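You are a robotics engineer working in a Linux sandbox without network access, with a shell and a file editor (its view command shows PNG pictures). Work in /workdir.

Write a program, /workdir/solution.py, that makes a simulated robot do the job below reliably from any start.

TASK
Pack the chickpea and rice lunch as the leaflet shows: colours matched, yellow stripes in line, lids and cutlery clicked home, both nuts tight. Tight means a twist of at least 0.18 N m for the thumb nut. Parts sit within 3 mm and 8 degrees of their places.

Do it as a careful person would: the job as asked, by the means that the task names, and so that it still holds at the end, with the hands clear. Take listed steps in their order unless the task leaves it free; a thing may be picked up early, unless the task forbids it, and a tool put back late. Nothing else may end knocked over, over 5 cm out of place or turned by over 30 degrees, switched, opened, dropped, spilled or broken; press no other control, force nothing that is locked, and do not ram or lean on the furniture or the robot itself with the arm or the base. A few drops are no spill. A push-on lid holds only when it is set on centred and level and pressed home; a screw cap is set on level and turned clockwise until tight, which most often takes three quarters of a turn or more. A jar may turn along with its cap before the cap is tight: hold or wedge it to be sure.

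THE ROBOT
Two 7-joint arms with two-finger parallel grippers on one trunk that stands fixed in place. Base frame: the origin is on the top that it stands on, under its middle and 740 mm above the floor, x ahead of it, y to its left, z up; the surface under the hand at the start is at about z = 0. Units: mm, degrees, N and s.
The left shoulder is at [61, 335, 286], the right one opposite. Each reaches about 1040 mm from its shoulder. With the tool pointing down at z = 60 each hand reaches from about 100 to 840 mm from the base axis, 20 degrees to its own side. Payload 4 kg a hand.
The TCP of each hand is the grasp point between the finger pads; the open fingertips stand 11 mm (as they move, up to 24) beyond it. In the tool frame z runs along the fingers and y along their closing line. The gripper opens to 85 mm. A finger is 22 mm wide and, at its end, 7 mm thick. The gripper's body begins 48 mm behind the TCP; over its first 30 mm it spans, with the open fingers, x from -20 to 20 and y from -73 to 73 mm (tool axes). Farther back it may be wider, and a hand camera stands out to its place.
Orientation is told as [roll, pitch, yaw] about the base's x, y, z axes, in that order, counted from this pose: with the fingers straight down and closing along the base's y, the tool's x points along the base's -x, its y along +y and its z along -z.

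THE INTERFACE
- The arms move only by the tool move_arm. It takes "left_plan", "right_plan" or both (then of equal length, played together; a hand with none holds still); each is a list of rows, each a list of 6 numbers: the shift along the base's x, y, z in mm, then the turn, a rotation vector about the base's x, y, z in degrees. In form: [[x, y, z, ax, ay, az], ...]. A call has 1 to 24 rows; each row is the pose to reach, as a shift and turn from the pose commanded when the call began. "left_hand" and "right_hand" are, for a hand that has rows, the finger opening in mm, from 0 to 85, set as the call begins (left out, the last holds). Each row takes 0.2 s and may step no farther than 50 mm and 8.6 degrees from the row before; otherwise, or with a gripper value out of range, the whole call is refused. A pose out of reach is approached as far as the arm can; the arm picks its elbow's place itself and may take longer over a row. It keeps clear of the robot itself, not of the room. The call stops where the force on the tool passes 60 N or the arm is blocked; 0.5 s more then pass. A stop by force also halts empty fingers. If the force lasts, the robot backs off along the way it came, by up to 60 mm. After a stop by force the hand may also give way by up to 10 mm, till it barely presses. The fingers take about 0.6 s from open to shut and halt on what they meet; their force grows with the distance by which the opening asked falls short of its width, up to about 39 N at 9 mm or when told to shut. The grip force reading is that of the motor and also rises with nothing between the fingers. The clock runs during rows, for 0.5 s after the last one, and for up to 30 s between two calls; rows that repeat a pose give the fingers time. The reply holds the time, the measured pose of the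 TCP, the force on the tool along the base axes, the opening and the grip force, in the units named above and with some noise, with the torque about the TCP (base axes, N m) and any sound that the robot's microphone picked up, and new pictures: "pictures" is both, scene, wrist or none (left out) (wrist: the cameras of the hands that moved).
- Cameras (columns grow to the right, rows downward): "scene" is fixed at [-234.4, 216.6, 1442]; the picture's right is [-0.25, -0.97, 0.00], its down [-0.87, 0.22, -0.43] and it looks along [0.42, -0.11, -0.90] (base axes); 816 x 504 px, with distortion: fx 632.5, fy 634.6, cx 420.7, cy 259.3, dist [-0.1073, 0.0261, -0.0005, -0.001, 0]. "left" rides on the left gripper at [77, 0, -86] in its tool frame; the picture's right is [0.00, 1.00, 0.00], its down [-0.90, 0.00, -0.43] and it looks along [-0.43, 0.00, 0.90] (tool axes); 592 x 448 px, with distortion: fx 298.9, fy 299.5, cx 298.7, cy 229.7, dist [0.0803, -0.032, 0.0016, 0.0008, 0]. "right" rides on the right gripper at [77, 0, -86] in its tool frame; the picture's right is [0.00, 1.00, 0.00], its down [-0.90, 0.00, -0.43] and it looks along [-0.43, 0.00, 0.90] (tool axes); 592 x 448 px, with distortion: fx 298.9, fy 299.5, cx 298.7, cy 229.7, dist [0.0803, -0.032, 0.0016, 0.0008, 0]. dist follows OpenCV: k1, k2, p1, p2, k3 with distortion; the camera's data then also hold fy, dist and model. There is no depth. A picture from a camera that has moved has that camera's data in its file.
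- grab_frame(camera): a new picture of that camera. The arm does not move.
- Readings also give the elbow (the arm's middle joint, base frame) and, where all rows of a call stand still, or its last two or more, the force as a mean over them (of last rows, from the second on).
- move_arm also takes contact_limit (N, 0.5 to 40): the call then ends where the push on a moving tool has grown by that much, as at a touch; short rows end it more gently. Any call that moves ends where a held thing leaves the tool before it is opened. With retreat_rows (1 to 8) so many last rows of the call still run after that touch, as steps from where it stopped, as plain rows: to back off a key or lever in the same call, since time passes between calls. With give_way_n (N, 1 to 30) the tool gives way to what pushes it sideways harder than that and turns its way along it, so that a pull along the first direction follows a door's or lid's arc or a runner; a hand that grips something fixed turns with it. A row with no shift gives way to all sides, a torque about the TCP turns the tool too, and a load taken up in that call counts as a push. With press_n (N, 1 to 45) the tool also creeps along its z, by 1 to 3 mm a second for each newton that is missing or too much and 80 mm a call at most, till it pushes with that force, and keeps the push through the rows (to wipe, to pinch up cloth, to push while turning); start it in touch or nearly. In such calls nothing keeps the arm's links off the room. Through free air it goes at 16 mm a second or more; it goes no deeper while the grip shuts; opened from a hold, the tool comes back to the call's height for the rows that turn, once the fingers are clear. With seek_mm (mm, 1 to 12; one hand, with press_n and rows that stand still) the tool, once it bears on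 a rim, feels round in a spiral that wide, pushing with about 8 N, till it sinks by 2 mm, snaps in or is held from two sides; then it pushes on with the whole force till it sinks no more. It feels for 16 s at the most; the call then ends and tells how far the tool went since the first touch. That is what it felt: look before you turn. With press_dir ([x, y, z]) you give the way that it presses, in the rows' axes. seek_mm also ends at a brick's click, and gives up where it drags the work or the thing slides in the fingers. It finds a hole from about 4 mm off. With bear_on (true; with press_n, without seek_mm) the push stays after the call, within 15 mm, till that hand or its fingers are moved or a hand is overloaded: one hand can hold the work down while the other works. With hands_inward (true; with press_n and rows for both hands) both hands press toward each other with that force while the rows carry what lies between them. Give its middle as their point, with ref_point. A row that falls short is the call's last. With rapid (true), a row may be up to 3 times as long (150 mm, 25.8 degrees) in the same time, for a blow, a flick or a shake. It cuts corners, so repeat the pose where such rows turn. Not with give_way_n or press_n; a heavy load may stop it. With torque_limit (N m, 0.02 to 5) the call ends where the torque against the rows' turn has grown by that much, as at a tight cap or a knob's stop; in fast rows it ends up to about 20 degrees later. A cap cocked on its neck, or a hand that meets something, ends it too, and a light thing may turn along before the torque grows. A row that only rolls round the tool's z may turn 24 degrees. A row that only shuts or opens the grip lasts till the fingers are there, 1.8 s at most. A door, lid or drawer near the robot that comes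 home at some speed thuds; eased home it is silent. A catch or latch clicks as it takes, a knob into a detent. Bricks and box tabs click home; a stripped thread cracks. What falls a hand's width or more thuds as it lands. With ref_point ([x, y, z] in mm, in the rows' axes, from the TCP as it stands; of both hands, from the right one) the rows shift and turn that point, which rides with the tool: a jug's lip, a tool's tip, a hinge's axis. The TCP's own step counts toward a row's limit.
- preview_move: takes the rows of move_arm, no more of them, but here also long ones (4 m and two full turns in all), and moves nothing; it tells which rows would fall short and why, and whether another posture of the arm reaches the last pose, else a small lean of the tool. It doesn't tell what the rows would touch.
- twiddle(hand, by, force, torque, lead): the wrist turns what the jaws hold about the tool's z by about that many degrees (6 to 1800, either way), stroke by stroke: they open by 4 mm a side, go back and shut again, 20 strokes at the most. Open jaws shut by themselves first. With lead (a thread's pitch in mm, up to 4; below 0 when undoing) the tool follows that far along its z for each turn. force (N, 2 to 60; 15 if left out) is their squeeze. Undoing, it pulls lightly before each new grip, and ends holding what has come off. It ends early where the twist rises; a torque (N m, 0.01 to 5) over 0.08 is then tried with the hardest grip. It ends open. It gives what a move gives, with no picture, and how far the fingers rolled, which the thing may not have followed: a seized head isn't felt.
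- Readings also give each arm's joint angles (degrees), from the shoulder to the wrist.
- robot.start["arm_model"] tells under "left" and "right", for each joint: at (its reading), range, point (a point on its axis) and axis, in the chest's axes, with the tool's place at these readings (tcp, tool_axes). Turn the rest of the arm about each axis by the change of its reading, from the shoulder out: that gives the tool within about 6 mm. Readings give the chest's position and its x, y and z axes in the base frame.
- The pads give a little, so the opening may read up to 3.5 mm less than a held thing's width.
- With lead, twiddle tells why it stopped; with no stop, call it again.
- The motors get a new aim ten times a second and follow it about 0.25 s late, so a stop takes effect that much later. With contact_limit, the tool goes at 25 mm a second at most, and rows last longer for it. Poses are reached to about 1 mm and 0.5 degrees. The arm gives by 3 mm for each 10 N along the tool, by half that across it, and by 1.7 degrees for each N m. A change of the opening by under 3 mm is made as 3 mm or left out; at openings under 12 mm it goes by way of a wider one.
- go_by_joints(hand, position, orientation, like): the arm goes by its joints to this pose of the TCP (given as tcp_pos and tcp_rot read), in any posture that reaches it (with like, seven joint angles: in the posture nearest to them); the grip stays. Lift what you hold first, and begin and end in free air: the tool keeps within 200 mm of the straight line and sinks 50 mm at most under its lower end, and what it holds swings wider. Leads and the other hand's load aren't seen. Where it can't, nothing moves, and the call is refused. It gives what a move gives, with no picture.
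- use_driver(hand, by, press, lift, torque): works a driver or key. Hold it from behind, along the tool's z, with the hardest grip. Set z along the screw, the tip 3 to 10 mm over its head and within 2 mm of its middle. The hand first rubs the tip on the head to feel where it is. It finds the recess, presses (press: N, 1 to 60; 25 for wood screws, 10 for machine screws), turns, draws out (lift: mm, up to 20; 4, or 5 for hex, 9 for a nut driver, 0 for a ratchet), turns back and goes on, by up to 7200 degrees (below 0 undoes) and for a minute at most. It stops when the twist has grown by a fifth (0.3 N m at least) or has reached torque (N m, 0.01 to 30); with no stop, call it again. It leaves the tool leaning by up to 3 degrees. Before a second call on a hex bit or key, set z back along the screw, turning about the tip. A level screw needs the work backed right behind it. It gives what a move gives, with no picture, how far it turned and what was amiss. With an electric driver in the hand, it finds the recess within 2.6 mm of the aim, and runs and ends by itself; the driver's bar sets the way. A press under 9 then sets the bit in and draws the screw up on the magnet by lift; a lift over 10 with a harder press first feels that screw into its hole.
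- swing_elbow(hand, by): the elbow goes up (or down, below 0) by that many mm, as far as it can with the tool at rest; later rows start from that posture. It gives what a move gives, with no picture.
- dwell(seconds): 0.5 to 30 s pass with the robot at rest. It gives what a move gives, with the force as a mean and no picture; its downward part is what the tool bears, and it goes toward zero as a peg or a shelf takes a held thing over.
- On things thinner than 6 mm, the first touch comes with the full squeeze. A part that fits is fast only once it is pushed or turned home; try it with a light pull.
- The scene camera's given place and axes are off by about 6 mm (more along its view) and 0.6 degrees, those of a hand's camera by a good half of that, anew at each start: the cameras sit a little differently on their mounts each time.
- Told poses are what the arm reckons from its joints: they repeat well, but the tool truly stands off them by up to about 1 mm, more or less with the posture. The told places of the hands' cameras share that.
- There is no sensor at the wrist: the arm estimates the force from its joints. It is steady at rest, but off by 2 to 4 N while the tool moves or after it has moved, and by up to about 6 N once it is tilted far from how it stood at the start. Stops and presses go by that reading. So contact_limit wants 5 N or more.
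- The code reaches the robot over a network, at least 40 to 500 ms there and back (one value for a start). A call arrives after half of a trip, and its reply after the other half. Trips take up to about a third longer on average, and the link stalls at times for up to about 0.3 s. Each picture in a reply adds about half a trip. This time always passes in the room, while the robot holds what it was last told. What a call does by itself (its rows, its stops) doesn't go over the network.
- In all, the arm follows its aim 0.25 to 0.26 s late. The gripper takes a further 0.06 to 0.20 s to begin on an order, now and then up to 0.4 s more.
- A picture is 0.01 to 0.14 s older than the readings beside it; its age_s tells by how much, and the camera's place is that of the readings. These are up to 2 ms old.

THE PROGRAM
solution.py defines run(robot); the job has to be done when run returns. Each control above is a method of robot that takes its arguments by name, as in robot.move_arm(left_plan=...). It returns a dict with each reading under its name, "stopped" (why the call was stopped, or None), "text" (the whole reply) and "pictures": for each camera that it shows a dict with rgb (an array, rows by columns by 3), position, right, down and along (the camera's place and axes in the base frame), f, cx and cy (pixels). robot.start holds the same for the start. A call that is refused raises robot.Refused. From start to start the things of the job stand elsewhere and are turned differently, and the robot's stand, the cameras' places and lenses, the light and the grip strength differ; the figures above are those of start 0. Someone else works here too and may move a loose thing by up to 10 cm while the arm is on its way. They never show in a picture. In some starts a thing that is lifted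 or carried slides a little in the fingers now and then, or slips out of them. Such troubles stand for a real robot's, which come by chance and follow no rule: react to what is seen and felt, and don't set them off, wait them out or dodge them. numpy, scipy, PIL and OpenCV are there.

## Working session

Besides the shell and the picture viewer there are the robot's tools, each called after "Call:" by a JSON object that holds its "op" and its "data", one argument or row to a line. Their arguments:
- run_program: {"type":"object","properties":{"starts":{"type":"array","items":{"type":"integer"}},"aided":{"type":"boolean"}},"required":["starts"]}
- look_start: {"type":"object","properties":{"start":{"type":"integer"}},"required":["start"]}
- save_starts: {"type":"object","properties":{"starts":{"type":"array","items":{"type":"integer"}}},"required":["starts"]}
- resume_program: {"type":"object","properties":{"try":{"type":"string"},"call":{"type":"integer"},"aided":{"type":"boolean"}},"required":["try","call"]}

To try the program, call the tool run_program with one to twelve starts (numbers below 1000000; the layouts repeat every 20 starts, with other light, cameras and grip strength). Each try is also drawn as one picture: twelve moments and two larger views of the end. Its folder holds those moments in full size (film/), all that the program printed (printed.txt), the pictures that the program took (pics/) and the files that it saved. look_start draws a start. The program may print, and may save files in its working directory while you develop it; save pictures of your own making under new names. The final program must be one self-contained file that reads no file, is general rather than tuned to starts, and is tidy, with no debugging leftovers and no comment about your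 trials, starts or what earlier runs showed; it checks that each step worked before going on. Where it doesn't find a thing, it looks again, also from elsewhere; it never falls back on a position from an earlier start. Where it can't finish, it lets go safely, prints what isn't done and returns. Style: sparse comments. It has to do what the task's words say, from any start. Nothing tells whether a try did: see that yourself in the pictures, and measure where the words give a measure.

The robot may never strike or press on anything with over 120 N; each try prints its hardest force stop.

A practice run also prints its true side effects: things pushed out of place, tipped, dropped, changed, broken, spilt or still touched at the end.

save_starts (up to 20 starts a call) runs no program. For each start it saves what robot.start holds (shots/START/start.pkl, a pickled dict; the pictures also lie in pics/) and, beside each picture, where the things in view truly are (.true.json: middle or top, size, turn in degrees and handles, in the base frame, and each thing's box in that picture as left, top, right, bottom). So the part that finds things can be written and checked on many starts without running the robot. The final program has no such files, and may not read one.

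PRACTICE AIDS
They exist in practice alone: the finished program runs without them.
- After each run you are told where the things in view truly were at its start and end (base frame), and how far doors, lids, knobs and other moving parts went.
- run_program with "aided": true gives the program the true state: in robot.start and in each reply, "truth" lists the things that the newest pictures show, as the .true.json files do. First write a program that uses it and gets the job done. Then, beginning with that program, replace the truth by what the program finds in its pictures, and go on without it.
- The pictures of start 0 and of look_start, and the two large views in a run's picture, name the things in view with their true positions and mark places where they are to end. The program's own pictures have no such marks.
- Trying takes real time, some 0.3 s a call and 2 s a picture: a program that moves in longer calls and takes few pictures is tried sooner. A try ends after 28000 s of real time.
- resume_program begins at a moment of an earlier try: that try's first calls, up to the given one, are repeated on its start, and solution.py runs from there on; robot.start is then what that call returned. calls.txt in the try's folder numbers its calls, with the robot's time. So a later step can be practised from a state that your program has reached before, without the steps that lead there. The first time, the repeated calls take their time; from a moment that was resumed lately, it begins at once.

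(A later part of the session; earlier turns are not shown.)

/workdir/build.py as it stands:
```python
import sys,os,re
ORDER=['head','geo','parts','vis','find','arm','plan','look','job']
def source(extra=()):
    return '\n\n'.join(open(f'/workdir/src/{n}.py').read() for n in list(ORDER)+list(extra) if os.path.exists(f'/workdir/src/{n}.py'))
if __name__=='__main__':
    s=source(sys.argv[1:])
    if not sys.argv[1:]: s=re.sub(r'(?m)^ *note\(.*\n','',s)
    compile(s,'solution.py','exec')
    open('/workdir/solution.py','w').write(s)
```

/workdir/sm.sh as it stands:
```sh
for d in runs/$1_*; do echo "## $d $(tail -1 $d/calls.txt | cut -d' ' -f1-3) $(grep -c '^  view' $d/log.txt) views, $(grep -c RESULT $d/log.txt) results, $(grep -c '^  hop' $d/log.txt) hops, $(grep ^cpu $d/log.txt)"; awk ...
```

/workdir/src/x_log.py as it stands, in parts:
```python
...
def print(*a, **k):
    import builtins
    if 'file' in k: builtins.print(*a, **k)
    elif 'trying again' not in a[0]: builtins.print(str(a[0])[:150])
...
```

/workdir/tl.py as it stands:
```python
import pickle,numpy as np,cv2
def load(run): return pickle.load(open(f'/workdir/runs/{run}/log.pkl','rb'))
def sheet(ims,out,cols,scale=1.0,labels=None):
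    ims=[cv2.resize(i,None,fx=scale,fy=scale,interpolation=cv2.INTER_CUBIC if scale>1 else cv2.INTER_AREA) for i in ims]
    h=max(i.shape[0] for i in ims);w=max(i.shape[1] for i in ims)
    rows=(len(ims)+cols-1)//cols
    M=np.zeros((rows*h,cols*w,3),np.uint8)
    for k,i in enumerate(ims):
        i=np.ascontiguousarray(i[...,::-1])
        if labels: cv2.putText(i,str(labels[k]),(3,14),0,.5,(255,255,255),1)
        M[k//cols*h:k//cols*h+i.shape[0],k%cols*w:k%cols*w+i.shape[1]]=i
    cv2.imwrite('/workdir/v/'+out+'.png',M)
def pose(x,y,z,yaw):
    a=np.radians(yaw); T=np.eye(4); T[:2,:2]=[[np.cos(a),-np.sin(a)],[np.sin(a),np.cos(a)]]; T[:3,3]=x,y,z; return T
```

```bash
cd /workdir && bash sm.sh 022 20
```

```text
## runs/022_start29 847 1575.8 s 185 views, 14 results, 52 hops, cpu 116.87
   [red tub] TROUBLE the right arm cannot get there
   [red tub] TROUBLE the red tub does not go into its place
   [red tub] TROUBLE the red tub does not go into its place
   [red tub] put down red tub [430.8 311.2 52.8 y-150.5 t20.3]
   [red lid] put down red lid [367.6 327.7 28.1 y-60.2 t12.9]
   [blue pot]   call 352 move_arm stopped in row 7 (left hand): the held thing left the tool; the commanded pose is now the measured one []
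   [blue pot] TROUBLE the blue pot slipped out of the fingers
   [blue pot] located blue pot [364.9 -226.0 -3.8 y-1.1 t2.8]
   [blue pot] TROUBLE the blue pot is not between the fingers
   [blue pot] located blue pot [364.6 -224.2 -4.1 y3.9 t4.9]
   [blue pot] TROUBLE the blue pot is not between the fingers
   [blue pot] located blue pot [364.9 -224.2 -3.8 y-0.4 t4.4]
   [blue pot] TROUBLE the blue pot is not between the fingers
   [blue pot] located blue pot [364.6 -224.1 -3.9 y0.6 t4.9]
   [nut 9.12] put down nut [410.2 -26.3 35.2 y164.9 t10.0]
   [fork 1.66] TROUBLE the fork is not where it was
   [fork 1.66] located fork [315.7 139.9 5.2 y-89.2 t3.6]
   [fork 1.94] TROUBLE neither hand can get at the fork
   [fork 1.94] TROUBLE neither hand can get at the fork
   [fork 1.94] TROUBLE neither hand can get at the fork
## runs/022_start40 777 1739.1 s 179 views, 16 results, 18 hops, cpu 102.00
   [green pot]   call 250 move_arm stopped in row 5 (left hand): the held thing left the tool; the commanded pose is now the measured one []
   [green pot] TROUBLE the green pot slipped out of the fingers
   [green pot] located green pot [384.4 -231.2 3.5 y3.4 t2.6]
   [blue pot] put down blue pot [331.1 74.8 50.9 y165.1 t1.0]
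   [nut 9.47] put down nut [409.7 -123.7 34.5 y-165.1 t10.1]
   [nut 10.26] put down nut [323.8 81.2 37.1 y-45.3 t20.0]
   [fork 0.65] TROUBLE the grip missed the fork
   [fork 0.65] located fork [347.6 261.0 4.9 y90.4 t15.9]
## runs/022_start41 710 1391.0 s 161 views, 17 results, 18 hops, cpu 87.03
   [nut 11.20] TROUBLE the right arm cannot get there
   [nut 11.70] TROUBLE the right arm cannot get there
   [nut 11.87] TROUBLE the right arm cannot get there
   [nut 12.00] put down nut [464.7 346.0 34.2 y15.1 t39.8]
## runs/022_start42 727 1584.3 s 170 views, 16 results, 18 hops, cpu 100.58
   [nut 10.45] put down nut [532.2 346.3 34.4 y120.0 t9.8]
   [fork 1.47] TROUBLE the fork is not between the fingers
   [fork 1.47] located fork [379.7 247.4 5.6 y-81.2 t16.1]
   [fork 4.51] put down fork [330.3 75.0 32.3 y-90.2 t0.0]
## runs/022_start43 727 1651.7 s 164 views, 16 results, 23 hops, cpu 95.29
   [red tub] put down red tub [351.2 41.8 54.9 y-28.8 t24.4]
   [nut 2.31] put down nut [354.7 0.1 35.9 y-45.0 t0.0]
## runs/022_start44 700 1397.8 s 159 views, 16 results, 18 hops, cpu 88.28
   [nut 9.23] put down nut [556.5 320.9 34.7 y104.9 t9.9]
## runs/022_start45 736 1408.2 s 169 views, 16 results, 18 hops, cpu 90.32
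   [nut 16.94] TROUBLE the grip missed the nut
   [nut 16.94] located nut [181.5 346.1 -1.7 y-1.0 t5.9]
   [nut 12.62] put down nut [424.0 365.2 35.7 y-119.9 t30.1]
   [spoon 3.86] TROUBLE the grip missed the spoon
   [spoon 3.86] located spoon [183.8 17.8 6.2 y-36.7 t8.5]
## runs/022_start51 786 1699.3 s 182 views, 16 results, 18 hops, cpu 97.17
   [blue pot] put down blue pot [280.3 24.6 45.0 y105.1 t0.5]
   [yellow pot] put down yellow pot [280.6 26.1 47.4 y-119.9 t0.5]
   [orange pot] TROUBLE the orange pot is not between the fingers
   [orange pot] located orange pot [132.0 45.6 2.2 y-0.0 t13.4]
   [nut 0.55] put down nut [280.0 50.8 39.7 y-120.0 t1.7]
   [fork 0.80]   call 718 move_arm stopped in row 6 (left hand): the held thing left the tool; the commanded pose is now the measured one []
   [fork 0.80] TROUBLE the fork slipped out of the fingers
   [fork 0.80] located fork [153.8 -34.9 4.4 y148.1 t0.4]
```

```bash
cd /workdir && awk '/^===== spoon/{p=1} p' runs/022_start45/log.txt | cut -c1-200 | head -60
```

```text
===== spoon 3.86 right [-23.0 0.0 35.2 y-0.0 t0.0] True
  view 157 call 691 right [210.3 16.1 144.6 y-41.3 t27.0] (0.00 0.15 -0.07) [44, 44, -32, 88, 13, 80, 60]
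  view 158 call 693 right [166.6 51.8 92.9 y-40.3 t26.6] (-0.17 -0.09 -0.08) [53, 50, -31, 86, 14, 75, 54]
measure spoon [185.2 20.1 7.7 y-39.7 t21.4] 0.70 [186.1 21.5 6.0 y-39.4 t0.0] 0.64
  view 159 call 699 right [172.5 44.0 34.3 y-39.7 t21.3] (0.10 -0.08 -0.03) [53, 52, -29, 94, 19, 61, 52]
before [-0.9 0.0 -0.0 y0.6 t0.0] 0.39
grip spoon 0.00 30.30 [-0.1, 1.4, 4.8]
TROUBLE the grip missed the spoon
  view 160 call 704 right [185.4 19.5 269.9 y-179.1 t0.1] (0.11 -0.32 -0.05) [72, 11, 3, 101, -1, 68, -68]
  view 161 call 707 right [185.8 20.3 270.1 y-39.0 t0.4] (0.31 0.08 0.05) [57, 12, -16, 101, 4, 67, 67]
located spoon [183.8 17.8 6.2 y-36.7 t8.5]
===== spoon 1.87 right [-18.7 0.0 29.6 y-0.0 t10.0] True
  view 162 call 709 right [203.0 5.4 140.9 y-36.8 t4.7] (0.02 -0.19 -0.08) [54, 24, -13, 112, 3, 48, 75]
  view 163 call 711 right [158.7 39.4 93.2 y-36.8 t4.7] (-0.13 0.26 -0.11) [63, 30, -13, 113, 4, 40, 66]
measure spoon [184.3 18.2 6.6 y-36.4 t6.0] 0.85 [184.6 18.0 6.0 y-36.7 t0.0] 0.74
  view 164 call 717 right [167.0 32.0 32.8 y-36.4 t4.3] (-0.25 0.56 -0.12) [61, 37, -12, 119, 6, 25, 67]
before [-0.6 -0.1 -0.0 y-0.2 t0.0] 0.71
grip spoon 14.40 42.00 [-0.8, -0.2, 1.2]
  view 165 call 718 right [167.0 31.9 33.0 y-36.4 t4.3] (-0.25 0.46 0.08) [61, 37, -12, 119, 6, 25, 67]
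held (2.33 0.42 0.06) 0.67
  view 166 call 721 right [437.2 144.0 204.1 y-90.1 t10.3] (0.19 -0.08 0.29) [48, 39, 1, 70, -8, 63, 45]
hold 0.65 (0.14 0.06 0.00) 0.66 (-3.30 -0.02 1.41) 0.91 0.83
box [473.8 161.3 6.0 y-90.9 t0.0] [0.4 0.9 0.0 y-0.1 t0.0] 0.70
  view 167 call 723 right [437.4 178.8 161.6 y-90.3 t9.9] (-0.19 0.26 0.02) [51, 45, 1, 66, -7, 61, 43]
hold 0.65 (0.11 0.08 0.00) 0.66 (-3.45 -0.02 1.67) 0.75 0.84
box [473.7 161.1 6.0 y-90.9 t0.0] [0.1 -0.0 0.0 y-0.0 t0.0] 0.66
guide cover [-0.0 -0.1 0.0 y0.0 t0.0] 0.72
  hop 0 0 [0.3 -0.4 3.0 y-0.1 t0.4] [-0.1, 0.9, 0.9]
  down [-0.0 -0.6 1.5 y-0.1 t0.7] [-0.5, 1.3, 1.2]
  press 14 [-0.4 -0.3 1.1 y-0.2 t0.1] False
  press 24 [-0.3 -0.1 0.8 y-0.2 t0.1] False
  press 34 [-0.4 0.1 0.5 y-0.3 t0.3] False
  view 168 call 733 right [437.3 162.0 216.8 y-90.1 t0.2] (-0.25 0.15 -0.10) [53, 47, 2, 51, -2, 82, 38]
box [473.6 161.5 6.0 y-90.9 t0.0] [-0.4 -0.1 -0.0 y-0.0 t0.0] 0.66
RESULT spoon [2.7 0.1 0.0 y0.3 t0.0] 0.80
cpu 90.32
```

```bash
cd /workdir && awk '/^===== fork/{p=1} p' runs/022_start29/log.txt | cut -c1-200 | head -24; echo ...; awk '/^===== red tub/{p=1} /^===== white lid/{p=0} p' runs/022_start29/log.txt | cut -c1-180 | grep -v '^  hop' | head -60
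```

```text
===== fork 1.66 left [-23.0 0.0 26.3 y-0.0 t0.0] True
  view 179 call 832 left [322.5 163.4 153.8 y90.5 t13.9] (0.02 0.24 0.01) [21, 20, -3, 116, -10, 54, 72]
  view 180 call 834 left [325.5 109.8 155.4 y92.2 t14.2] (0.06 -0.05 -0.12) [27, 23, -4, 110, -11, 56, 63]
measure fork [316.0 141.7 20.1 y81.1 t42.6] 0.43 [316.1 143.0 6.0 y86.4 t0.0] 0.39
TROUBLE the fork is not where it was
  view 181 call 836 left [316.0 141.2 270.3 y73.0 t0.4] (-0.01 -0.25 0.15) [29, 4, -8, 109, 0, 67, 70]
  view 182 call 839 left [316.4 141.6 269.8 y-147.5 t0.1] (0.19 -0.05 -0.10) [34, 4, -2, 110, 0, 66, -68]
located fork [315.7 139.9 5.2 y-89.2 t3.6]
===== fork 1.94 left [-23.0 0.0 27.9 y180.0 t0.0] True
  view 183 call 842 left [312.8 208.1 141.9 y91.0 t3.5] (-0.18 -0.08 -0.06) [12, 10, -16, 132, 7, 34, 56]
  view 184 call 844 left [315.7 152.6 93.7 y89.2 t3.5] (-0.01 -0.02 0.03) [26, 21, -13, 131, 15, 26, 40]
measure fork [315.0 139.0 7.3 y-90.2 t22.5] 0.56 [315.3 139.4 6.0 y-89.6 t0.0] 0.58
TROUBLE neither hand can get at the fork
TROUBLE neither hand can get at the fork
TROUBLE neither hand can get at the fork
TROUBLE neither hand can get at the fork
TROUBLE neither hand can get at the fork
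TROUBLE neither hand can get at the fork
TROUBLE neither hand can get at the fork
TROUBLE neither hand can get at the fork
TROUBLE neither hand can get at the fork
TROUBLE neither hand can get at the fork
TROUBLE neither hand can get at the fork
TROUBLE neither hand can get at the fork
...
===== red tub 4.55 right [-0.0 -17.1 46.5 y90.0 t20.0] True
TROUBLE the right arm cannot get there
===== red tub 4.79 right [0.0 -28.1 46.5 y-90.0 t20.0] True
  view 33 call 108 right [236.6 260.0 150.7 y-38.8 t15.1] (-0.09 -0.04 -0.42) [56, 46, -20, 72, 2, 56, 71]
  view 34 call 110 right [174.7 236.2 114.5 y-38.8 t15.2] (-0.13 0.05 -0.11) [60, 43, -20, 85, 2, 44, 66]
measure red tub [185.1 304.9 5.2 y50.8 t6.9] 0.92 [181.2 304.8 6.0 y50.1 t0.0] 0.42
  view 35 call 116 right [201.2 286.5 53.7 y-38.9 t15.6] (0.01 -0.55 -0.30) [62, 54, -18, 75, 2, 43, 69]
before [-0.4 -0.1 0.0 y0.1 t0.0] 0.68
grip red tub 52.10 27.10 [-0.2, -0.7, 1.9]
  view 36 call 117 right [201.1 287.0 54.1 y-38.8 t15.6] (-0.09 -0.05 0.10) [62, 54, -18, 75, 2, 44, 69]
held (0.12 -0.00 0.05) 0.67
  view 37 call 121 right [459.7 146.6 207.4 y-179.5 t20.4] (0.01 -0.02 -0.18) [74, 41, 30, 73, -4, 57, -51]
hold 0.48 (-0.43 0.08 0.08) 0.59 (-2.24 0.14 0.79) 3.40 0.80
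box [472.1 159.8 6.0 y-90.1 t0.0] [-1.0 -1.6 0.0 y-0.5 t0.0] 0.79
  view 38 call 123 right [444.1 118.2 70.9 y179.4 t20.3] (-0.01 0.12 0.07) [74, 48, 28, 89, -6, 35, -54]
hold 0.53 (-0.03 0.03 0.09) 0.55 (-1.80 0.00 0.82) 3.38 0.79
box [472.8 160.2 6.0 y-89.9 t0.0] [-0.4 0.7 0.0 y0.1 t0.0] 0.58
guide deep [0.5 0.0 0.0 y-0.0 t0.0] 0.58
TROUBLE the red tub does not go into its place
  view 39 call 160 right [458.8 147.1 207.9 y179.3 t20.3] (-0.24 -0.28 -0.09) [74, 41, 29, 73, -3, 58, -52]
hold 0.59 (-0.01 0.05 0.07) 0.61 (-1.85 0.12 0.55) 3.63 0.80
box [471.3 158.9 6.0 y-90.5 t0.0] [0.8 -1.6 -0.0 y-0.6 t0.0] 0.77
  view 40 call 162 right [443.4 116.9 70.3 y178.9 t20.2] (0.21 -0.21 -0.23) [74, 48, 26, 89, -4, 35, -55]
hold 0.54 (-0.00 0.09 0.08) 0.55 (-1.81 0.06 0.68) 3.54 0.78
box [472.3 158.7 6.0 y-90.4 t0.0] [0.2 1.0 0.0 y0.1 t0.0] 0.60
guide deep [0.0 0.0 0.0 y-0.0 t0.0] 0.54
TROUBLE the red tub does not go into its place
put down red tub [430.8 311.2 52.8 y-150.5 t20.3]
===== red tub 3.43 left [0.0 21.0 47.8 y90.0 t0.0] True
  view 41 call 209 left [512.2 357.3 163.5 y29.5 t0.2] (-0.36 -0.37 -0.15) [-28, 34, -38, 97, 24, 58, 132]
  view 42 call 211 left [465.6 329.1 173.3 y29.5 t0.2] (-0.16 0.01 -0.07) [-28, 28, -40, 105, 22, 55, 129]
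measure red tub [457.0 324.5 6.3 y-60.2 t1.1] 0.85 [456.6 324.0 6.0 y-60.2 t0.0] 0.82
  view 43 call 217 left [475.0 334.5 53.7 y29.5 t0.2] (0.18 0.03 -0.10) [-22, 40, -31, 111, 33, 38, 121]
before [-0.6 -0.3 0.0 y-0.0 t0.0] 0.78
grip red tub 52.10 27.30 [-1.4, 0.7, 0.9]
  view 44 call 218 left [475.4 334.2 54.0 y29.6 t0.3] (0.58 -0.27 0.20) [-22, 40, -31, 110, 33, 38, 121]
held (0.55 0.26 0.15) 0.70
  view 45 call 222 left [415.4 117.2 203.4 y178.9 t0.3] (0.01 -0.14 -0.22) [23, 21, -10, 101, 5, 58, -34]
hold 0.67 (-0.08 0.03 -0.06) 0.68 (-0.09 0.05 -0.45) 0.10 0.72
box [472.1 157.9 6.0 y-90.4 t0.0] [0.8 -0.1 -0.0 y0.0 t0.0] 0.69
  view 46 call 224 left [450.6 116.2 71.7 y179.5 t0.2] (0.18 -0.06 -0.12) [24, 36, -8, 105, 7, 39, -35]
hold 0.62 (-0.03 -0.00 -0.09) 0.64 (-0.03 0.03 -0.46) 0.09 0.71
box [472.1 157.6 6.0 y-90.4 t0.0] [0.3 0.0 -0.0 y0.0 t0.0] 0.56
guide deep [-0.4 0.0 0.0 y-0.1 t0.0] 0.53
  down [-0.2 0.4 -0.0 y-0.0 t0.1] [-0.9, 0.8, -1.7]
  view 47 call 231 left [471.9 116.2 169.4 y179.4 t0.4] (0.06 0.10 -0.30) [21, 29, -9, 95, 5, 56, -31]
box [471.7 157.5 6.0 y-90.5 t0.0] [0.5 -0.5 0.0 y-0.0 t0.0] 0.65
RESULT red tub [-0.2 0.3 -0.0 y-0.0 t0.0] 0.76
```

```bash
cd /workdir && cat sv.py && cat lib.py | head -60
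```

```text
from lib import *
import sys
V=runviews(sys.argv[1]); ids=[int(a) for a in sys.argv[2].split(',')]; mode=sys.argv[3] if len(sys.argv)>3 else 'o'
S=float(sys.argv[4]) if len(sys.argv)>4 else 1.5; box=[int(a) for a in sys.argv[5].split(',')] if len(sys.argv)>5 else [0,0,592,448]
ims=[overlay(V[i],S,box) if mode=='o' else cv2.resize(V[i].rgb.astype(np.uint8)[box[1]:box[3],box[0]:box[2]],None,fx=S,fy=S,interpolation=cv2.INTER_CUBIC) for i in ids]
sheet(ims,'a',min(len(ims),max(1,int(1850/ims[0].shape[1]))),labels=ids)
import build,os
def note(*a): pass
for _n in build.ORDER:
    _f=f'/workdir/src/{_n}.py'
    if os.path.exists(_f): exec(compile(open(_f).read(),_f,'exec'))
from tl import load,sheet
import pickle,time
np.set_printoptions(precision=2,suppress=True,linewidth=170)
def oldviews(L):
    M={'left':np.zeros(6),'right':np.zeros(6)}; out=[]
    for t,c,r in L:
        if t=='truth': continue
        p=r['pictures'][c]; A=np.stack([p['right'],p['down'],p['along']],1)@CAMERA[:3,:3].T
        v=View(p,p['position']-A@CAMERA[:3,3],85,M[c],(.18,.32,4.8)); v.tag=t; v.side=c; out.append(v)
    return out,M
def draw(view,items,S=3,box=None,pad=25,hand=False):
    im=cv2.resize(view.rgb.astype(np.uint8),None,fx=S,fy=S,interpolation=cv2.INTER_CUBIC); U=[]
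    for part,pose,obs in items:
        s=Sighting(view,part,pose,obs)
        if not s.expected: continue
        pl=inv(view.pose)@pose; s.search(pl,3); sup=s.support(pl); U.append(s.start)
        for u,k in zip(s.start,sup): cv2.circle(im,tuple(np.round(((u+.5)*S-.5)*8).astype(int)),10,(255*(1-k),255*k,255*(1-k)),-1,cv2.LINE_AA,3)
    if hand:
        for s in gripper(view.gap)[:-3]:
            u=view.project(apply(view.tool,s.skin(3))); cv2.polylines(im,[cv2.convexHull(np.round((u+.5)*S).astype(np.int32))],True,(0,255,255),1)
    if box is None and U and not hand:
        U=np.vstack(U); lo=np.maximum(U.min(0)-pad,0); hi=U.max(0)+pad; box=[*lo,*hi]
    if box is not None:
        b=(np.array(box)*S).astype(int); im=im[b[1]:b[3],b[0]:b[2]]
    return im
def fitsize(im,w,h):
    s=min(w/im.shape[1],h/im.shape[0]); return cv2.resize(im,None,fx=s,fy=s,interpolation=cv2.INTER_AREA if s<1 else cv2.INTER_CUBIC)
import json,glob
def surveyviews(st):
    if os.path.exists(f'/workdir/runs/006_start{st}'):
        M={'left':np.zeros(6),'right':np.zeros(6)}; V=[]
        for s,p,tcp,gap in pickle.load(open(f'/workdir/runs/006_start{st}/survey.pkl','rb')):
            v=View(p,tcp,gap,M[s],(.18,.32,4.8)); v.side=s; V.append(v)
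        return V,M
    V,M=oldviews(load(f'004_start{st}')); return [v for v in V if v.tag=='survey'],M
TN={'deep lunch tier':'deep','shallow lunch tier':'shallow','lunch box cover':'cover','rice tub':'white tub','chickpea tub':'red tub','rice tub lid':'white lid','chickpea tub lid':'red lid','cilantro pot':'green pot','lemon pot':'yellow pot','yogurt pot':'blue pot','chili pot':'orange pot','lunch spoon':'spoon','lunch fork':'fork','thumb nut':'nut',**{f'{c} pot cap':f'{c} cap' for c in RINGS}}
def truth(st):
    T={}
    for f in glob.glob(f'/workdir/shots/{st%20}/pics/*.true.json'):
        for t in json.load(open(f))['things']: T[TN.get(t['name'],t['name'])]=t
    return T
def runviews(run):
    out=[]
    for d in pickle.load(open(f'/workdir/runs/{run}/views.pkl','rb')):
        v=View(dict(d['pic'],rgb=cv2.imdecode(d['pic']['rgb'],1)),d['tcp'],d['gap'],d['mount'],d['mat']); v.d=d; v.side=d['side']; out.append(v)
    return out
def state_of(v):
    K=kit(); packed=[]
    for p,(n,pose,pk) in zip(K,v.d['parts']):
        p.pose=pose
        if pk: packed.append(p)
    load=next((p for p in K if p.name==v.d['load'] and p.pose is None),None)
    return K,packed,load
def overlay(v,S=2,box=None):
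    K,packed,load=state_of(v); items=[]; obs=[]
```

```bash
cd /workdir && awk '/^===== blue pot/{p=1} /^===== (orange|yellow|green) (pot|cap)/{p=0} p' runs/022_start29/log.txt | cut -c1-150 | head -70
```

```text
===== blue pot 0.28 left [0.0 0.0 34.9 y60.0 t0.0] True
  view 75 call 339 left [365.0 -213.5 145.5 y59.9 t3.2] (-0.08 0.06 -0.09) [47, 52, -31, 62, 26, 69, 44]
  view 76 call 341 left [336.9 -262.3 97.8 y58.3 t2.9] (-0.20 -0.28 0.30) [54, 59, -29, 56, 27, 68, 43]
measure blue pot [342.5 -253.9 5.1 y-4.9 t0.2] 0.76 [342.4 -254.1 6.0 y-7.5 t0.0] 0.74
  view 77 call 347 left [343.0 -253.9 40.9 y7.9 t0.2] (0.56 0.24 -0.03) [50, 66, -39, 55, 38, 69, 89]
before [-0.1 0.5 -0.0 y-0.2 t0.0] 0.54
grip blue pot 37.10 26.40 [-1.7, 1.2, 0.3]
  view 78 call 348 left [342.9 -253.6 40.9 y7.4 t0.2] (0.46 0.54 -0.03) [50, 66, -39, 55, 38, 69, 90]
held (0.76 0.16 -0.02) 0.45
  call 352 move_arm stopped in row 7 (left hand): the held thing left the tool; the commanded pose is now the measured one []
TROUBLE the blue pot slipped out of the fingers
  view 79 call 354 left [387.1 -196.8 270.0 y51.4 t0.1] (-0.17 0.15 0.00) [56, 47, -6, 42, 4, 91, 69]
  view 80 call 357 left [387.8 -196.7 270.0 y-168.5 t0.1] (0.18 0.20 0.00) [65, 47, 21, 43, -15, 92, -62]
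located blue pot [364.9 -226.0 -3.8 y-1.1 t2.8]
===== blue pot 0.28 left [0.0 0.0 34.9 y165.0 t0.0] True
  view 81 call 359 left [323.4 -214.3 143.6 y164.0 t2.8] (0.02 -0.24 0.18) [70, 49, 15, 62, -14, 72, -39]
  view 82 call 361 left [375.1 -228.4 90.9 y165.3 t2.0] (-0.21 -0.04 -0.05) [66, 58, 15, 54, -15, 71, -38]
measure blue pot [362.8 -225.1 -0.3 y-1.5 t8.6] 0.67 [365.3 -226.1 -0.0 y-3.6 t0.0] 0.55
  view 83 call 367 left [368.0 -226.7 34.0 y134.1 t8.4] (0.21 -0.14 -0.28) [60, 65, 6, 49, -11, 73, -8]
before [-1.3 1.8 -0.0 y-0.2 t0.0] 0.29
TROUBLE the blue pot is not between the fingers
  view 84 call 369 left [362.7 -224.9 270.5 y48.3 t0.2] (-0.03 0.11 0.25) [58, 50, -10, 37, 7, 94, 68]
  view 85 call 372 left [362.8 -224.7 269.4 y-171.7 t0.2] (0.02 0.21 -0.30) [66, 49, 16, 38, -12, 93, -65]
located blue pot [364.6 -224.2 -4.1 y3.9 t4.9]
===== blue pot 0.65 left [0.0 0.0 35.8 y150.0 t0.0] True
  view 86 call 374 left [327.0 -206.5 145.5 y154.0 t5.1] (0.15 -0.03 0.06) [66, 51, 7, 58, -8, 77, -32]
  view 87 call 376 left [375.1 -230.2 91.4 y154.5 t3.8] (-0.18 0.05 -0.05) [63, 60, 8, 48, -8, 76, -31]
measure blue pot [362.6 -224.3 0.3 y3.4 t9.8] 0.68 [365.1 -225.7 -0.0 y2.1 t0.0] 0.56
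  view 88 call 382 left [368.3 -226.9 34.8 y153.8 t9.8] (0.40 0.07 0.04) [61, 67, 7, 44, -11, 78, -28]
before [-0.8 0.6 -0.0 y-0.2 t0.0] 0.30
TROUBLE the blue pot is not between the fingers
  view 89 call 384 left [362.8 -224.4 270.6 y48.4 t0.1] (0.08 -0.07 0.30) [58, 50, -12, 37, 9, 94, 66]
  view 90 call 387 left [362.5 -224.3 269.9 y-171.6 t0.1] (-0.07 -0.02 -0.05) [66, 49, 14, 38, -10, 93, -65]
located blue pot [364.9 -224.2 -3.8 y-0.4 t4.4]
===== blue pot 0.59 left [0.0 0.0 35.6 y120.0 t0.0] True
  view 91 call 389 left [344.8 -187.8 145.0 y119.7 t4.5] (0.07 -0.33 0.03) [60, 49, -2, 61, 1, 74, -1]
  view 92 call 391 left [371.5 -234.4 91.1 y119.7 t3.5] (-0.12 0.01 -0.13) [60, 60, -2, 48, 0, 75, 0]
measure blue pot [363.5 -221.9 -2.5 y-3.7 t5.9] 0.62 [365.2 -225.3 0.0 y-3.3 t0.0] 0.52
  view 93 call 397 left [365.2 -224.9 32.3 y116.6 t5.9] (-0.07 0.17 0.01) [60, 64, -2, 50, 2, 72, 1]
before [-1.2 1.6 0.0 y0.8 t0.0] 0.28
TROUBLE the blue pot is not between the fingers
  view 94 call 399 left [363.4 -221.7 270.4 y48.6 t0.3] (-0.04 0.11 0.20) [56, 49, -16, 39, 12, 93, 65]
  view 95 call 402 left [363.1 -221.6 269.3 y-171.4 t0.2] (-0.19 0.16 -0.35) [64, 48, 8, 39, -6, 93, -67]
located blue pot [364.6 -224.1 -3.9 y0.6 t4.9]
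===== blue pot 0.80 left [0.0 0.0 36.2 y165.0 t0.0] True
  view 96 call 404 left [323.8 -215.4 145.2 y165.4 t4.7] (0.28 -0.01 -0.10) [65, 52, 4, 56, -5, 77, -47]
  view 97 call 406 left [376.5 -228.7 92.1 y167.9 t4.6] (0.15 -0.12 0.12) [62, 60, 5, 47, -5, 77, -46]
measure blue pot [362.6 -224.7 0.2 y2.5 t9.8] 0.68 [365.1 -225.9 -0.0 y3.3 t0.0] 0.53
  view 98 call 412 left [367.8 -226.4 34.4 y167.6 t9.5] (-0.43 0.14 -0.27) [59, 66, 2, 47, -8, 75, -43]
before [-1.1 0.3 -0.0 y0.0 t0.0] 0.34
grip blue pot 38.10 26.40 [-1.8, 0.6, -0.1]
  view 99 call 413 left [367.8 -226.5 35.4 y167.6 t9.8] (-0.43 0.04 0.73) [58, 66, 2, 46, -8, 76, -43]
held (-0.50 0.69 0.65) 0.24
  view 100 call 416 left [465.6 212.5 193.3 y164.6 t0.1] (-0.21 0.03 -0.16) [19, 22, 4, 101, -2, 57, 1]
hold 0.20 (0.25 -0.34 -0.00) 0.22 (0.96 -0.37 -4.48) 3.04 0.37
box [473.0 157.7 6.0 y-90.3 t0.0] [0.1 0.1 -0.0 y0.0 t0.0] 0.74
  view 101 call 418 left [499.4 203.0 122.2 y164.6 t0.1] (-0.23 -0.05 0.30) [20, 32, 5, 100, -4, 48, 3]
hold 0.20 (0.09 -0.37 0.00) 0.22 (1.58 -0.26 -5.65) 0.65 0.29
box [472.8 157.5 6.0 y-90.2 t0.0] [0.2 -0.2 -0.0 y0.0 t0.0] 0.61
guide shallow [-0.0 0.0 -0.0 y0.0 t0.0] 0.64
  hop 0 0 [0.3 0.3 1.2 y-0.2 t0.1] [-1.1, 0.9, 1.6]
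  down [-0.1 -0.2 -2.9 y-0.2 t0.1] [-1.9, 0.4, 1.9]
  view 102 call 425 left [499.2 203.0 171.6 y164.6 t0.1] (0.09 0.31 -0.20) [20, 28, 5, 96, -3, 56, 2]
box [473.1 157.9 6.0 y-90.4 t0.0] [-0.4 0.3 -0.0 y-0.2 t0.0] 0.58
RESULT blue pot [0.5 0.3 -0.0 y-0.0 t0.0] 0.48
```

```bash
cd /workdir && python3 sv.py 022_start29 76,82,83,100,102,184 r 1.0
```

```text
(no output)
```

View /workdir/v/a.png

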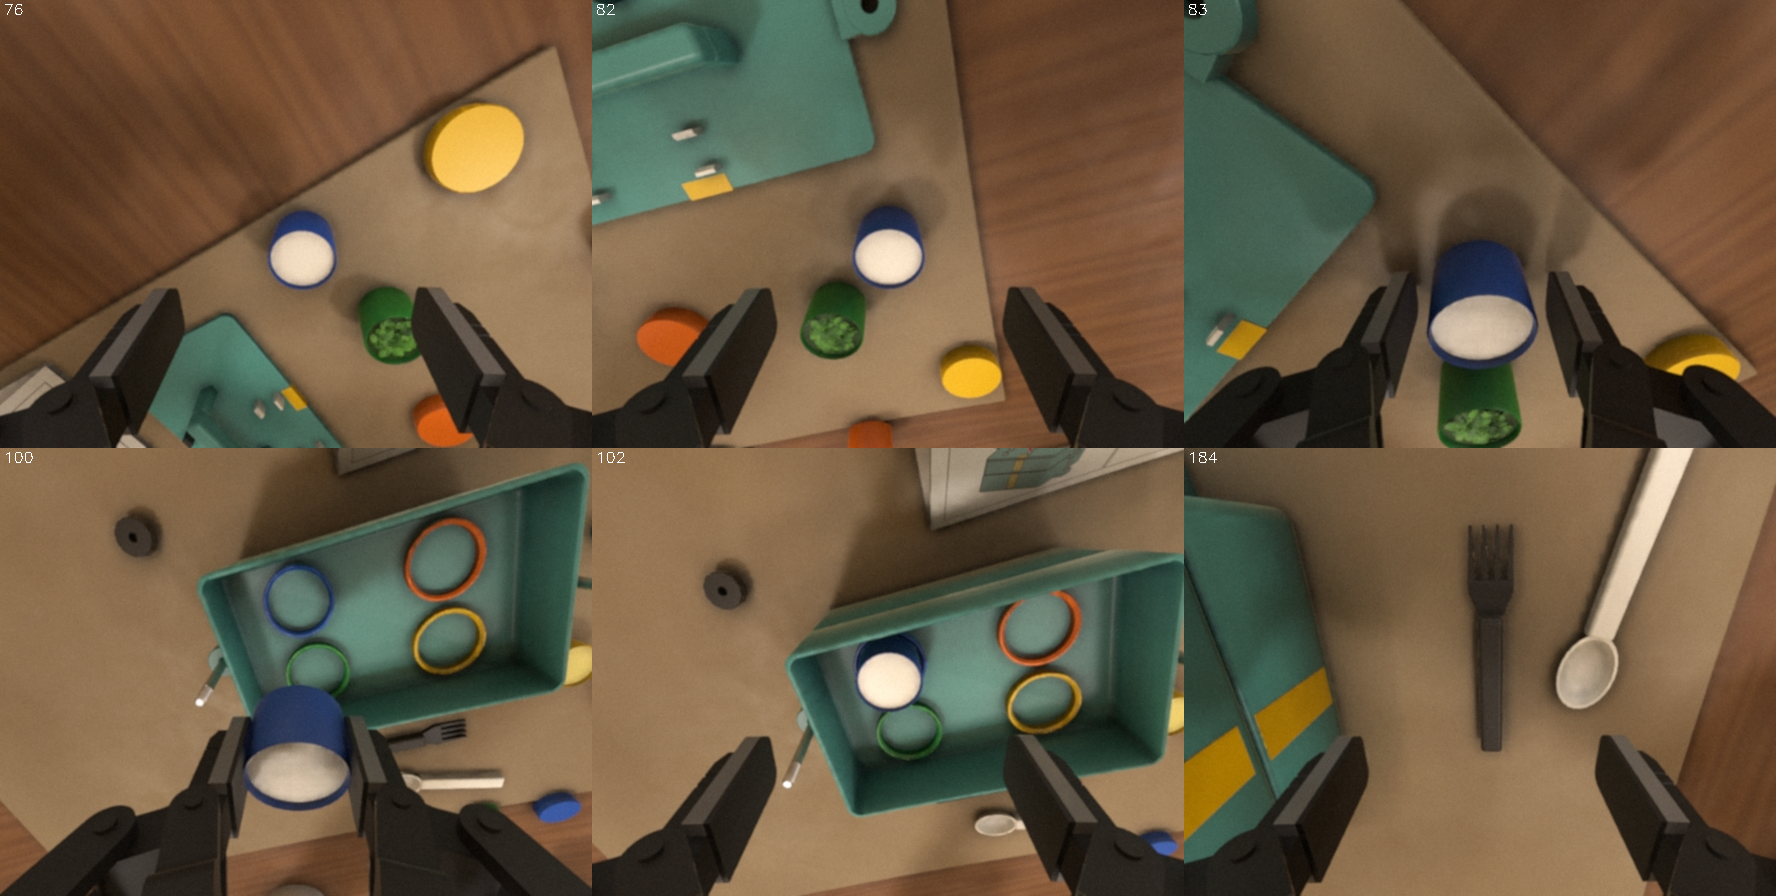

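```bash
cd /workdir && cat > hs2.py <<'E'
import re,glob,sys
rows=[]
for d in sorted(glob.glob('runs/02[12]_*/log.txt')):
    cur=None; holds=[]; hops=0
    for l in open(d):
        if l.startswith('====='): cur=l.split()[1:3]; holds=[]; hops=0; held=None
        elif l.startswith('held'): held=l.strip()
        elif l.startswith('hold'): holds.append([float(x) for x in re.findall(r'-?\d+\.\d+',l)])
        elif l.startswith('  hop'): hops+=1
        elif l.startswith(('RESULT','put down','TROUBLE')) and holds:
            h=holds[-1]
            if h[-1]-max(h[0],h[4])>0.11 or hops>1:
                print(d[9:16],' '.join(cur),'| still %.2f firm %.2f free %.2f'%(h[0],h[4],h[-1]),h[5:8],'ang',h[8],'| first',holds[0][5:9],'hops',hops,l.strip()[:60])
            holds=[]
E
python3 hs2.py; echo; grep -h "RESULT \(spoon\|fork\)" runs/02[12]_*/log.txt | awk '{print $2,$3,$4}' | tr '\n' ';'
```

```text
start26 white lid | still 0.85 firm 0.87 free 0.99 [0.18, 0.02, -0.65] ang 0.09 | first [0.19, 0.01, -0.68, 0.16] hops 1 RESULT white lid [0.4 -0.4 -0.0 y-0.1 t0.0] 0.85
start26 orange cap | still 0.50 firm 0.54 free 0.66 [-0.21, -0.51, 0.29] ang 4.74 | first [1.7, -0.33, -2.14, 1.01] hops 1 RESULT orange cap [-0.1 0.3 -0.0 y0.0 t0.0] 0.80
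start26 blue cap | still 0.60 firm 0.70 free 0.83 [1.42, 0.23, -1.61] ang 0.08 | first [1.3, 0.33, -1.67, 0.98] hops 1 RESULT blue cap [0.4 -0.4 -0.0 y0.0 t0.0] 0.80
start28 blue cap | still 0.63 firm 0.66 free 0.82 [0.53, 0.15, -0.5] ang 2.06 | first [0.16, 0.16, -0.13, 2.47] hops 1 RESULT blue cap [-0.2 -0.1 -0.0 y-0.0 t0.0] 0.75
start28 fork 2.50 | still 0.56 firm 0.59 free 0.72 [2.58, 0.43, -5.94] ang 1.01 | first [2.53, 0.38, -6.16, 0.74] hops 1 RESULT fork [-0.6 -0.0 0.0 y0.2 t0.0] 0.77
start28 spoon 2.08 | still 0.77 firm 0.78 free 0.85 [0.22, -0.2, 2.72] ang 2.34 | first [0.13, -0.19, 2.37, 1.61] hops 5 RESULT spoon [-0.6 0.0 0.0 y-0.1 t0.0] 0.76
start30 red tub | still 0.65 firm 0.66 free 0.80 [0.23, 0.12, -0.8] ang 0.2 | first [0.17, 0.11, -0.87, 0.06] hops 1 RESULT red tub [-0.1 0.0 -0.0 y0.1 t0.0] 0.84
start30 blue cap | still 0.58 firm 0.58 free 0.72 [1.7, 0.23, -2.04] ang 0.67 | first [1.67, 0.14, -1.93, 1.16] hops 1 RESULT blue cap [0.1 0.3 -0.0 y0.0 t0.0] 0.75
start33 orange cap | still 0.40 firm 0.41 free 0.60 [0.58, 0.3, -0.96] ang 4.96 | first [0.15, 0.19, -0.46, 2.07] hops 1 RESULT orange cap [-0.2 -0.0 -0.0 y0.0 t0.0] 0.68
start33 yellow cap | still 0.64 firm 0.66 free 0.78 [1.25, 0.0, -1.28] ang 2.31 | first [1.48, 0.05, -1.55, 2.55] hops 1 RESULT yellow cap [0.1 0.1 0.0 y0.0 t0.0] 0.76
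start36 red tub | still 0.55 firm 0.57 free 0.76 [0.14, 0.08, -1.08] ang 0.01 | first [0.14, 0.09, -1.03, 0.13] hops 1 RESULT red tub [-0.2 0.0 -0.0 y0.0 t0.0] 0.85
start36 white lid | still 0.83 firm 0.85 free 0.97 [0.23, 0.01, -0.7] ang 0.15 | first [0.33, 0.02, -0.71, 0.06] hops 1 RESULT white lid [0.0 -0.0 -0.0 y-0.0 t0.0] 0.87
start36 orange pot | still 0.50 firm 0.49 free 0.67 [-1.38, 0.07, 2.06] ang 0.06 | first [-1.42, 0.01, 2.3, 0.1] hops 1 RESULT orange pot [0.4 0.5 0.0 y-0.0 t0.0] 0.94
start36 orange cap | still 0.48 firm 0.48 free 0.66 [0.07, -0.02, -0.09] ang 2.84 | first [0.31, -0.04, -0.38, 2.0] hops 1 RESULT orange cap [0.1 -0.5 0.0 y0.0 t0.0] 0.78
start36 yellow cap | still 0.53 firm 0.52 free 0.84 [1.88, -0.01, -2.54] ang 0.15 | first [1.42, -0.09, -2.27, 4.01] hops 1 RESULT yellow cap [0.2 0.0 0.0 y0.0 t0.0] 0.76
start37 red tub | still 0.65 firm 0.67 free 0.81 [0.05, 0.01, -0.73] ang 0.14 | first [0.24, 0.03, -0.52, 0.41] hops 1 RESULT red tub [0.0 0.3 -0.0 y0.1 t0.0] 0.85
start37 green pot | still 0.62 firm 0.62 free 0.66 [0.65, -0.1, -0.26] ang 0.95 | first [0.84, -0.07, -0.2, 1.24] hops 4 RESULT green pot [-0.2 -0.4 -0.0 y0.0 t0.0] 0.84
start37 orange cap | still 0.32 firm 0.29 free 0.66 [-0.2, 0.07, -2.32] ang 9.47 | first [-0.2, 0.06, -2.14, 8.87] hops 0 put down orange cap [304.0 272.1 29.4 y-105.0 t9.4]
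start37 orange cap | still 0.41 firm 0.42 free 0.56 [1.11, 0.01, -1.09] ang 2.1 | first [0.91, -0.05, -0.71, 2.29] hops 1 RESULT orange cap [-0.1 0.6 0.0 y0.0 t0.0] 0.83
start37 spoon 2.78 | still 0.67 firm 0.71 free 0.85 [-0.19, -0.05, -1.47] ang 0.88 | first [-0.19, -0.04, -1.45, 0.84] hops 1 RESULT spoon [-0.7 0.0 0.0 y0.3 t0.0] 0.77
start39 shallow 0.20 | still 0.22 firm 0.27 free 0.68 [0.04, -0.28, 5.32] ang 0.22 | first [0.04, -0.28, 5.32, 0.22] hops 0 put down shallow [554.7 406.2 55.5 y-179.7 t0.2]
start29 red tub | still 0.53 firm 0.55 free 0.79 [-1.8, 0.0, 0.82] ang 3.38 | first [-2.24, 0.14, 0.79, 3.4] hops 17 TROUBLE the red tub does not go into its place
start29 red tub | still 0.54 firm 0.55 free 0.78 [-1.81, 0.06, 0.68] ang 3.54 | first [-1.85, 0.12, 0.55, 3.63] hops 34 TROUBLE the red tub does not go into its place
start29 red lid | still 0.38 firm 0.54 free 0.94 [-0.5, 0.03, 0.24] ang 2.91 | first [-0.5, 0.03, 0.24, 2.91] hops 0 put down red lid [367.6 327.7 28.1 y-60.2 t12.9]
start29 orange cap | still 0.45 firm 0.47 free 0.61 [0.56, 0.1, -0.68] ang 2.14 | first [0.33, 0.17, -0.29, 2.16] hops 1 RESULT orange cap [-0.2 -0.5 0.0 y0.0 t0.0] 0.78
start29 blue cap | still 0.59 firm 0.59 free 0.67 [0.57, 0.09, -0.73] ang 4.68 | first [0.49, 0.25, -0.66, 4.93] hops 3 RESULT blue cap [0.2 -0.1 -0.0 y-0.0 t0.0] 0.66
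start40 red tub | still 0.38 firm 0.39 free 0.56 [0.99, 0.21, -6.77] ang 0.36 | first [0.19, 0.18, -6.4, 0.27] hops 1 RESULT red tub [-0.0 -0.0 0.0 y-0.4 t0.0] 0.78
start40 blue pot | still 0.13 firm 0.23 free 0.57 [-0.3, 0.14, 9.9] ang 0.99 | first [-0.3, 0.14, 9.9, 0.99] hops 0 put down blue pot [331.1 74.8 50.9 y165.1 t1.0]
start41 white lid | still 0.82 firm 0.86 free 0.99 [0.16, 0.0, -0.54] ang 0.08 | first [0.2, 0.02, -0.53, 0.13] hops 1 RESULT white lid [0.3 -0.4 -0.0 y-0.1 t0.0] 0.85
start41 yellow cap | still 0.56 firm 0.57 free 0.70 [0.17, 0.05, -0.1] ang 2.21 | first [0.71, 0.11, -0.65, 1.43] hops 1 RESULT yellow cap [-0.6 0.1 0.0 y0.0 t0.0] 0.78
start42 red tub | still 0.54 firm 0.60 free 0.78 [-2.0, 0.16, -0.76] ang 2.51 | first [-1.48, 0.2, -0.05, 1.81] hops 1 RESULT red tub [0.1 0.7 0.0 y0.3 t0.0] 0.78
start42 white lid | still 0.55 firm 0.62 free 0.77 [-0.09, 0.0, -0.07] ang 0.64 | first [-0.3, -0.02, 0.06, 0.61] hops 1 RESULT white lid [-0.1 0.1 -0.0 y-0.0 t0.0] 0.82
start42 yellow cap | still 0.52 firm 0.52 free 0.73 [0.94, 0.03, -0.95] ang 2.22 | first [0.49, 0.02, -0.42, 1.99] hops 1 RESULT yellow cap [-0.5 -0.4 0.0 y0.0 t0.0] 0.78
start43 red lid | still 0.87 firm 0.88 free 0.92 [-0.15, -0.03, 0.45] ang 0.09 | first [-0.36, 0.01, 0.63, 0.22] hops 2 RESULT red lid [0.2 0.3 -0.0 y0.2 t0.0] 0.80
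start43 fork 1.06 | still 0.67 firm 0.67 free 0.68 [-0.47, 0.05, 0.88] ang 0.33 | first [-0.96, 0.12, 1.77, 0.8] hops 5 RESULT fork [-0.8 0.0 0.0 y-0.2 t0.0] 0.77
start44 yellow cap | still 0.47 firm 0.48 free 0.74 [1.13, 0.5, -1.65] ang 3.43 | first [0.97, 0.46, -1.4, 2.9] hops 1 RESULT yellow cap [0.3 0.3 -0.0 y-0.0 t0.0] 0.81
start45 red tub | still 0.63 firm 0.63 free 0.79 [0.19, 0.01, -1.04] ang 0.26 | first [1.05, -0.01, -0.94, 0.68] hops 1 RESULT red tub [-0.3 0.4 -0.0 y-0.1 t0.0] 0.83
start45 orange cap | still 0.56 firm 0.55 free 0.68 [0.09, 0.08, -0.71] ang 2.53 | first [0.72, 0.02, -1.38, 0.44] hops 1 RESULT orange cap [-0.2 -0.4 -0.0 y0.0 t0.0] 0.58
start45 yellow cap | still 0.59 firm 0.62 free 0.79 [0.96, 0.04, -1.29] ang 2.5 | first [0.77, 0.03, -1.11, 2.23] hops 1 RESULT yellow cap [-0.4 -0.2 -0.0 y-0.0 t0.0] 0.79
start45 spoon 1.87 | still 0.65 firm 0.66 free 0.84 [-3.45, -0.02, 1.67] ang 0.75 | first [-3.3, -0.02, 1.41, 0.91] hops 1 RESULT spoon [2.7 0.1 0.0 y0.3 t0.0] 0.80
start51 blue pot | still 0.16 firm 0.35 free 0.59 [0.12, 0.03, 3.63] ang 0.26 | first [0.12, 0.03, 3.63, 0.26] hops 0 put down blue pot [280.3 24.6 45.0 y105.1 t0.5]
start51 yellow pot | still 0.15 firm 0.27 free 0.50 [-0.38, 0.06, 6.41] ang 0.44 | first [-1.01, 0.04, 1.47, 0.2] hops 0 put down yellow pot [280.6 26.1 47.4 y-119.9 t0.5]
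start51 nut 0.55 | still 0.12 firm 0.52 free 0.80 [-1.42, -0.14, 6.15] ang 1.64 | first [-1.42, -0.14, 6.15, 1.64] hops 0 put down nut [280.0 50.8 39.7 y-120.0 t1.7]

spoon [0.4 -0.1;fork [-0.3 0.1;fork [-0.6 -0.0;spoon [-0.6 0.0;fork [-0.3 -0.1;spoon [-0.7 -0.2;fork [-0.4 0.3;spoon [-0.1 -0.0;spoon [0.0 0.0;fork [-0.5 0.2;fork [-0.3 0.3;spoon [-0.7 0.0;spoon [-0.1 -0.0;fork [-0.6 -0.2;fork [-0.4 0.1;spoon [-0.0 -0.2;fork [-0.5 -0.0;spoon [0.2 -0.1;fork [-0.2 -0.0;spoon [0.1 -0.2;fork [-0.8 0.0;spoon [0.3 -0.0;spoon [0.3 -0.0;fork [-0.2 0.3;fork [-0.5 0.0;spoon [2.7 0.1;fork [-0.5 0.1;spoon [0.2 -0.1;
```

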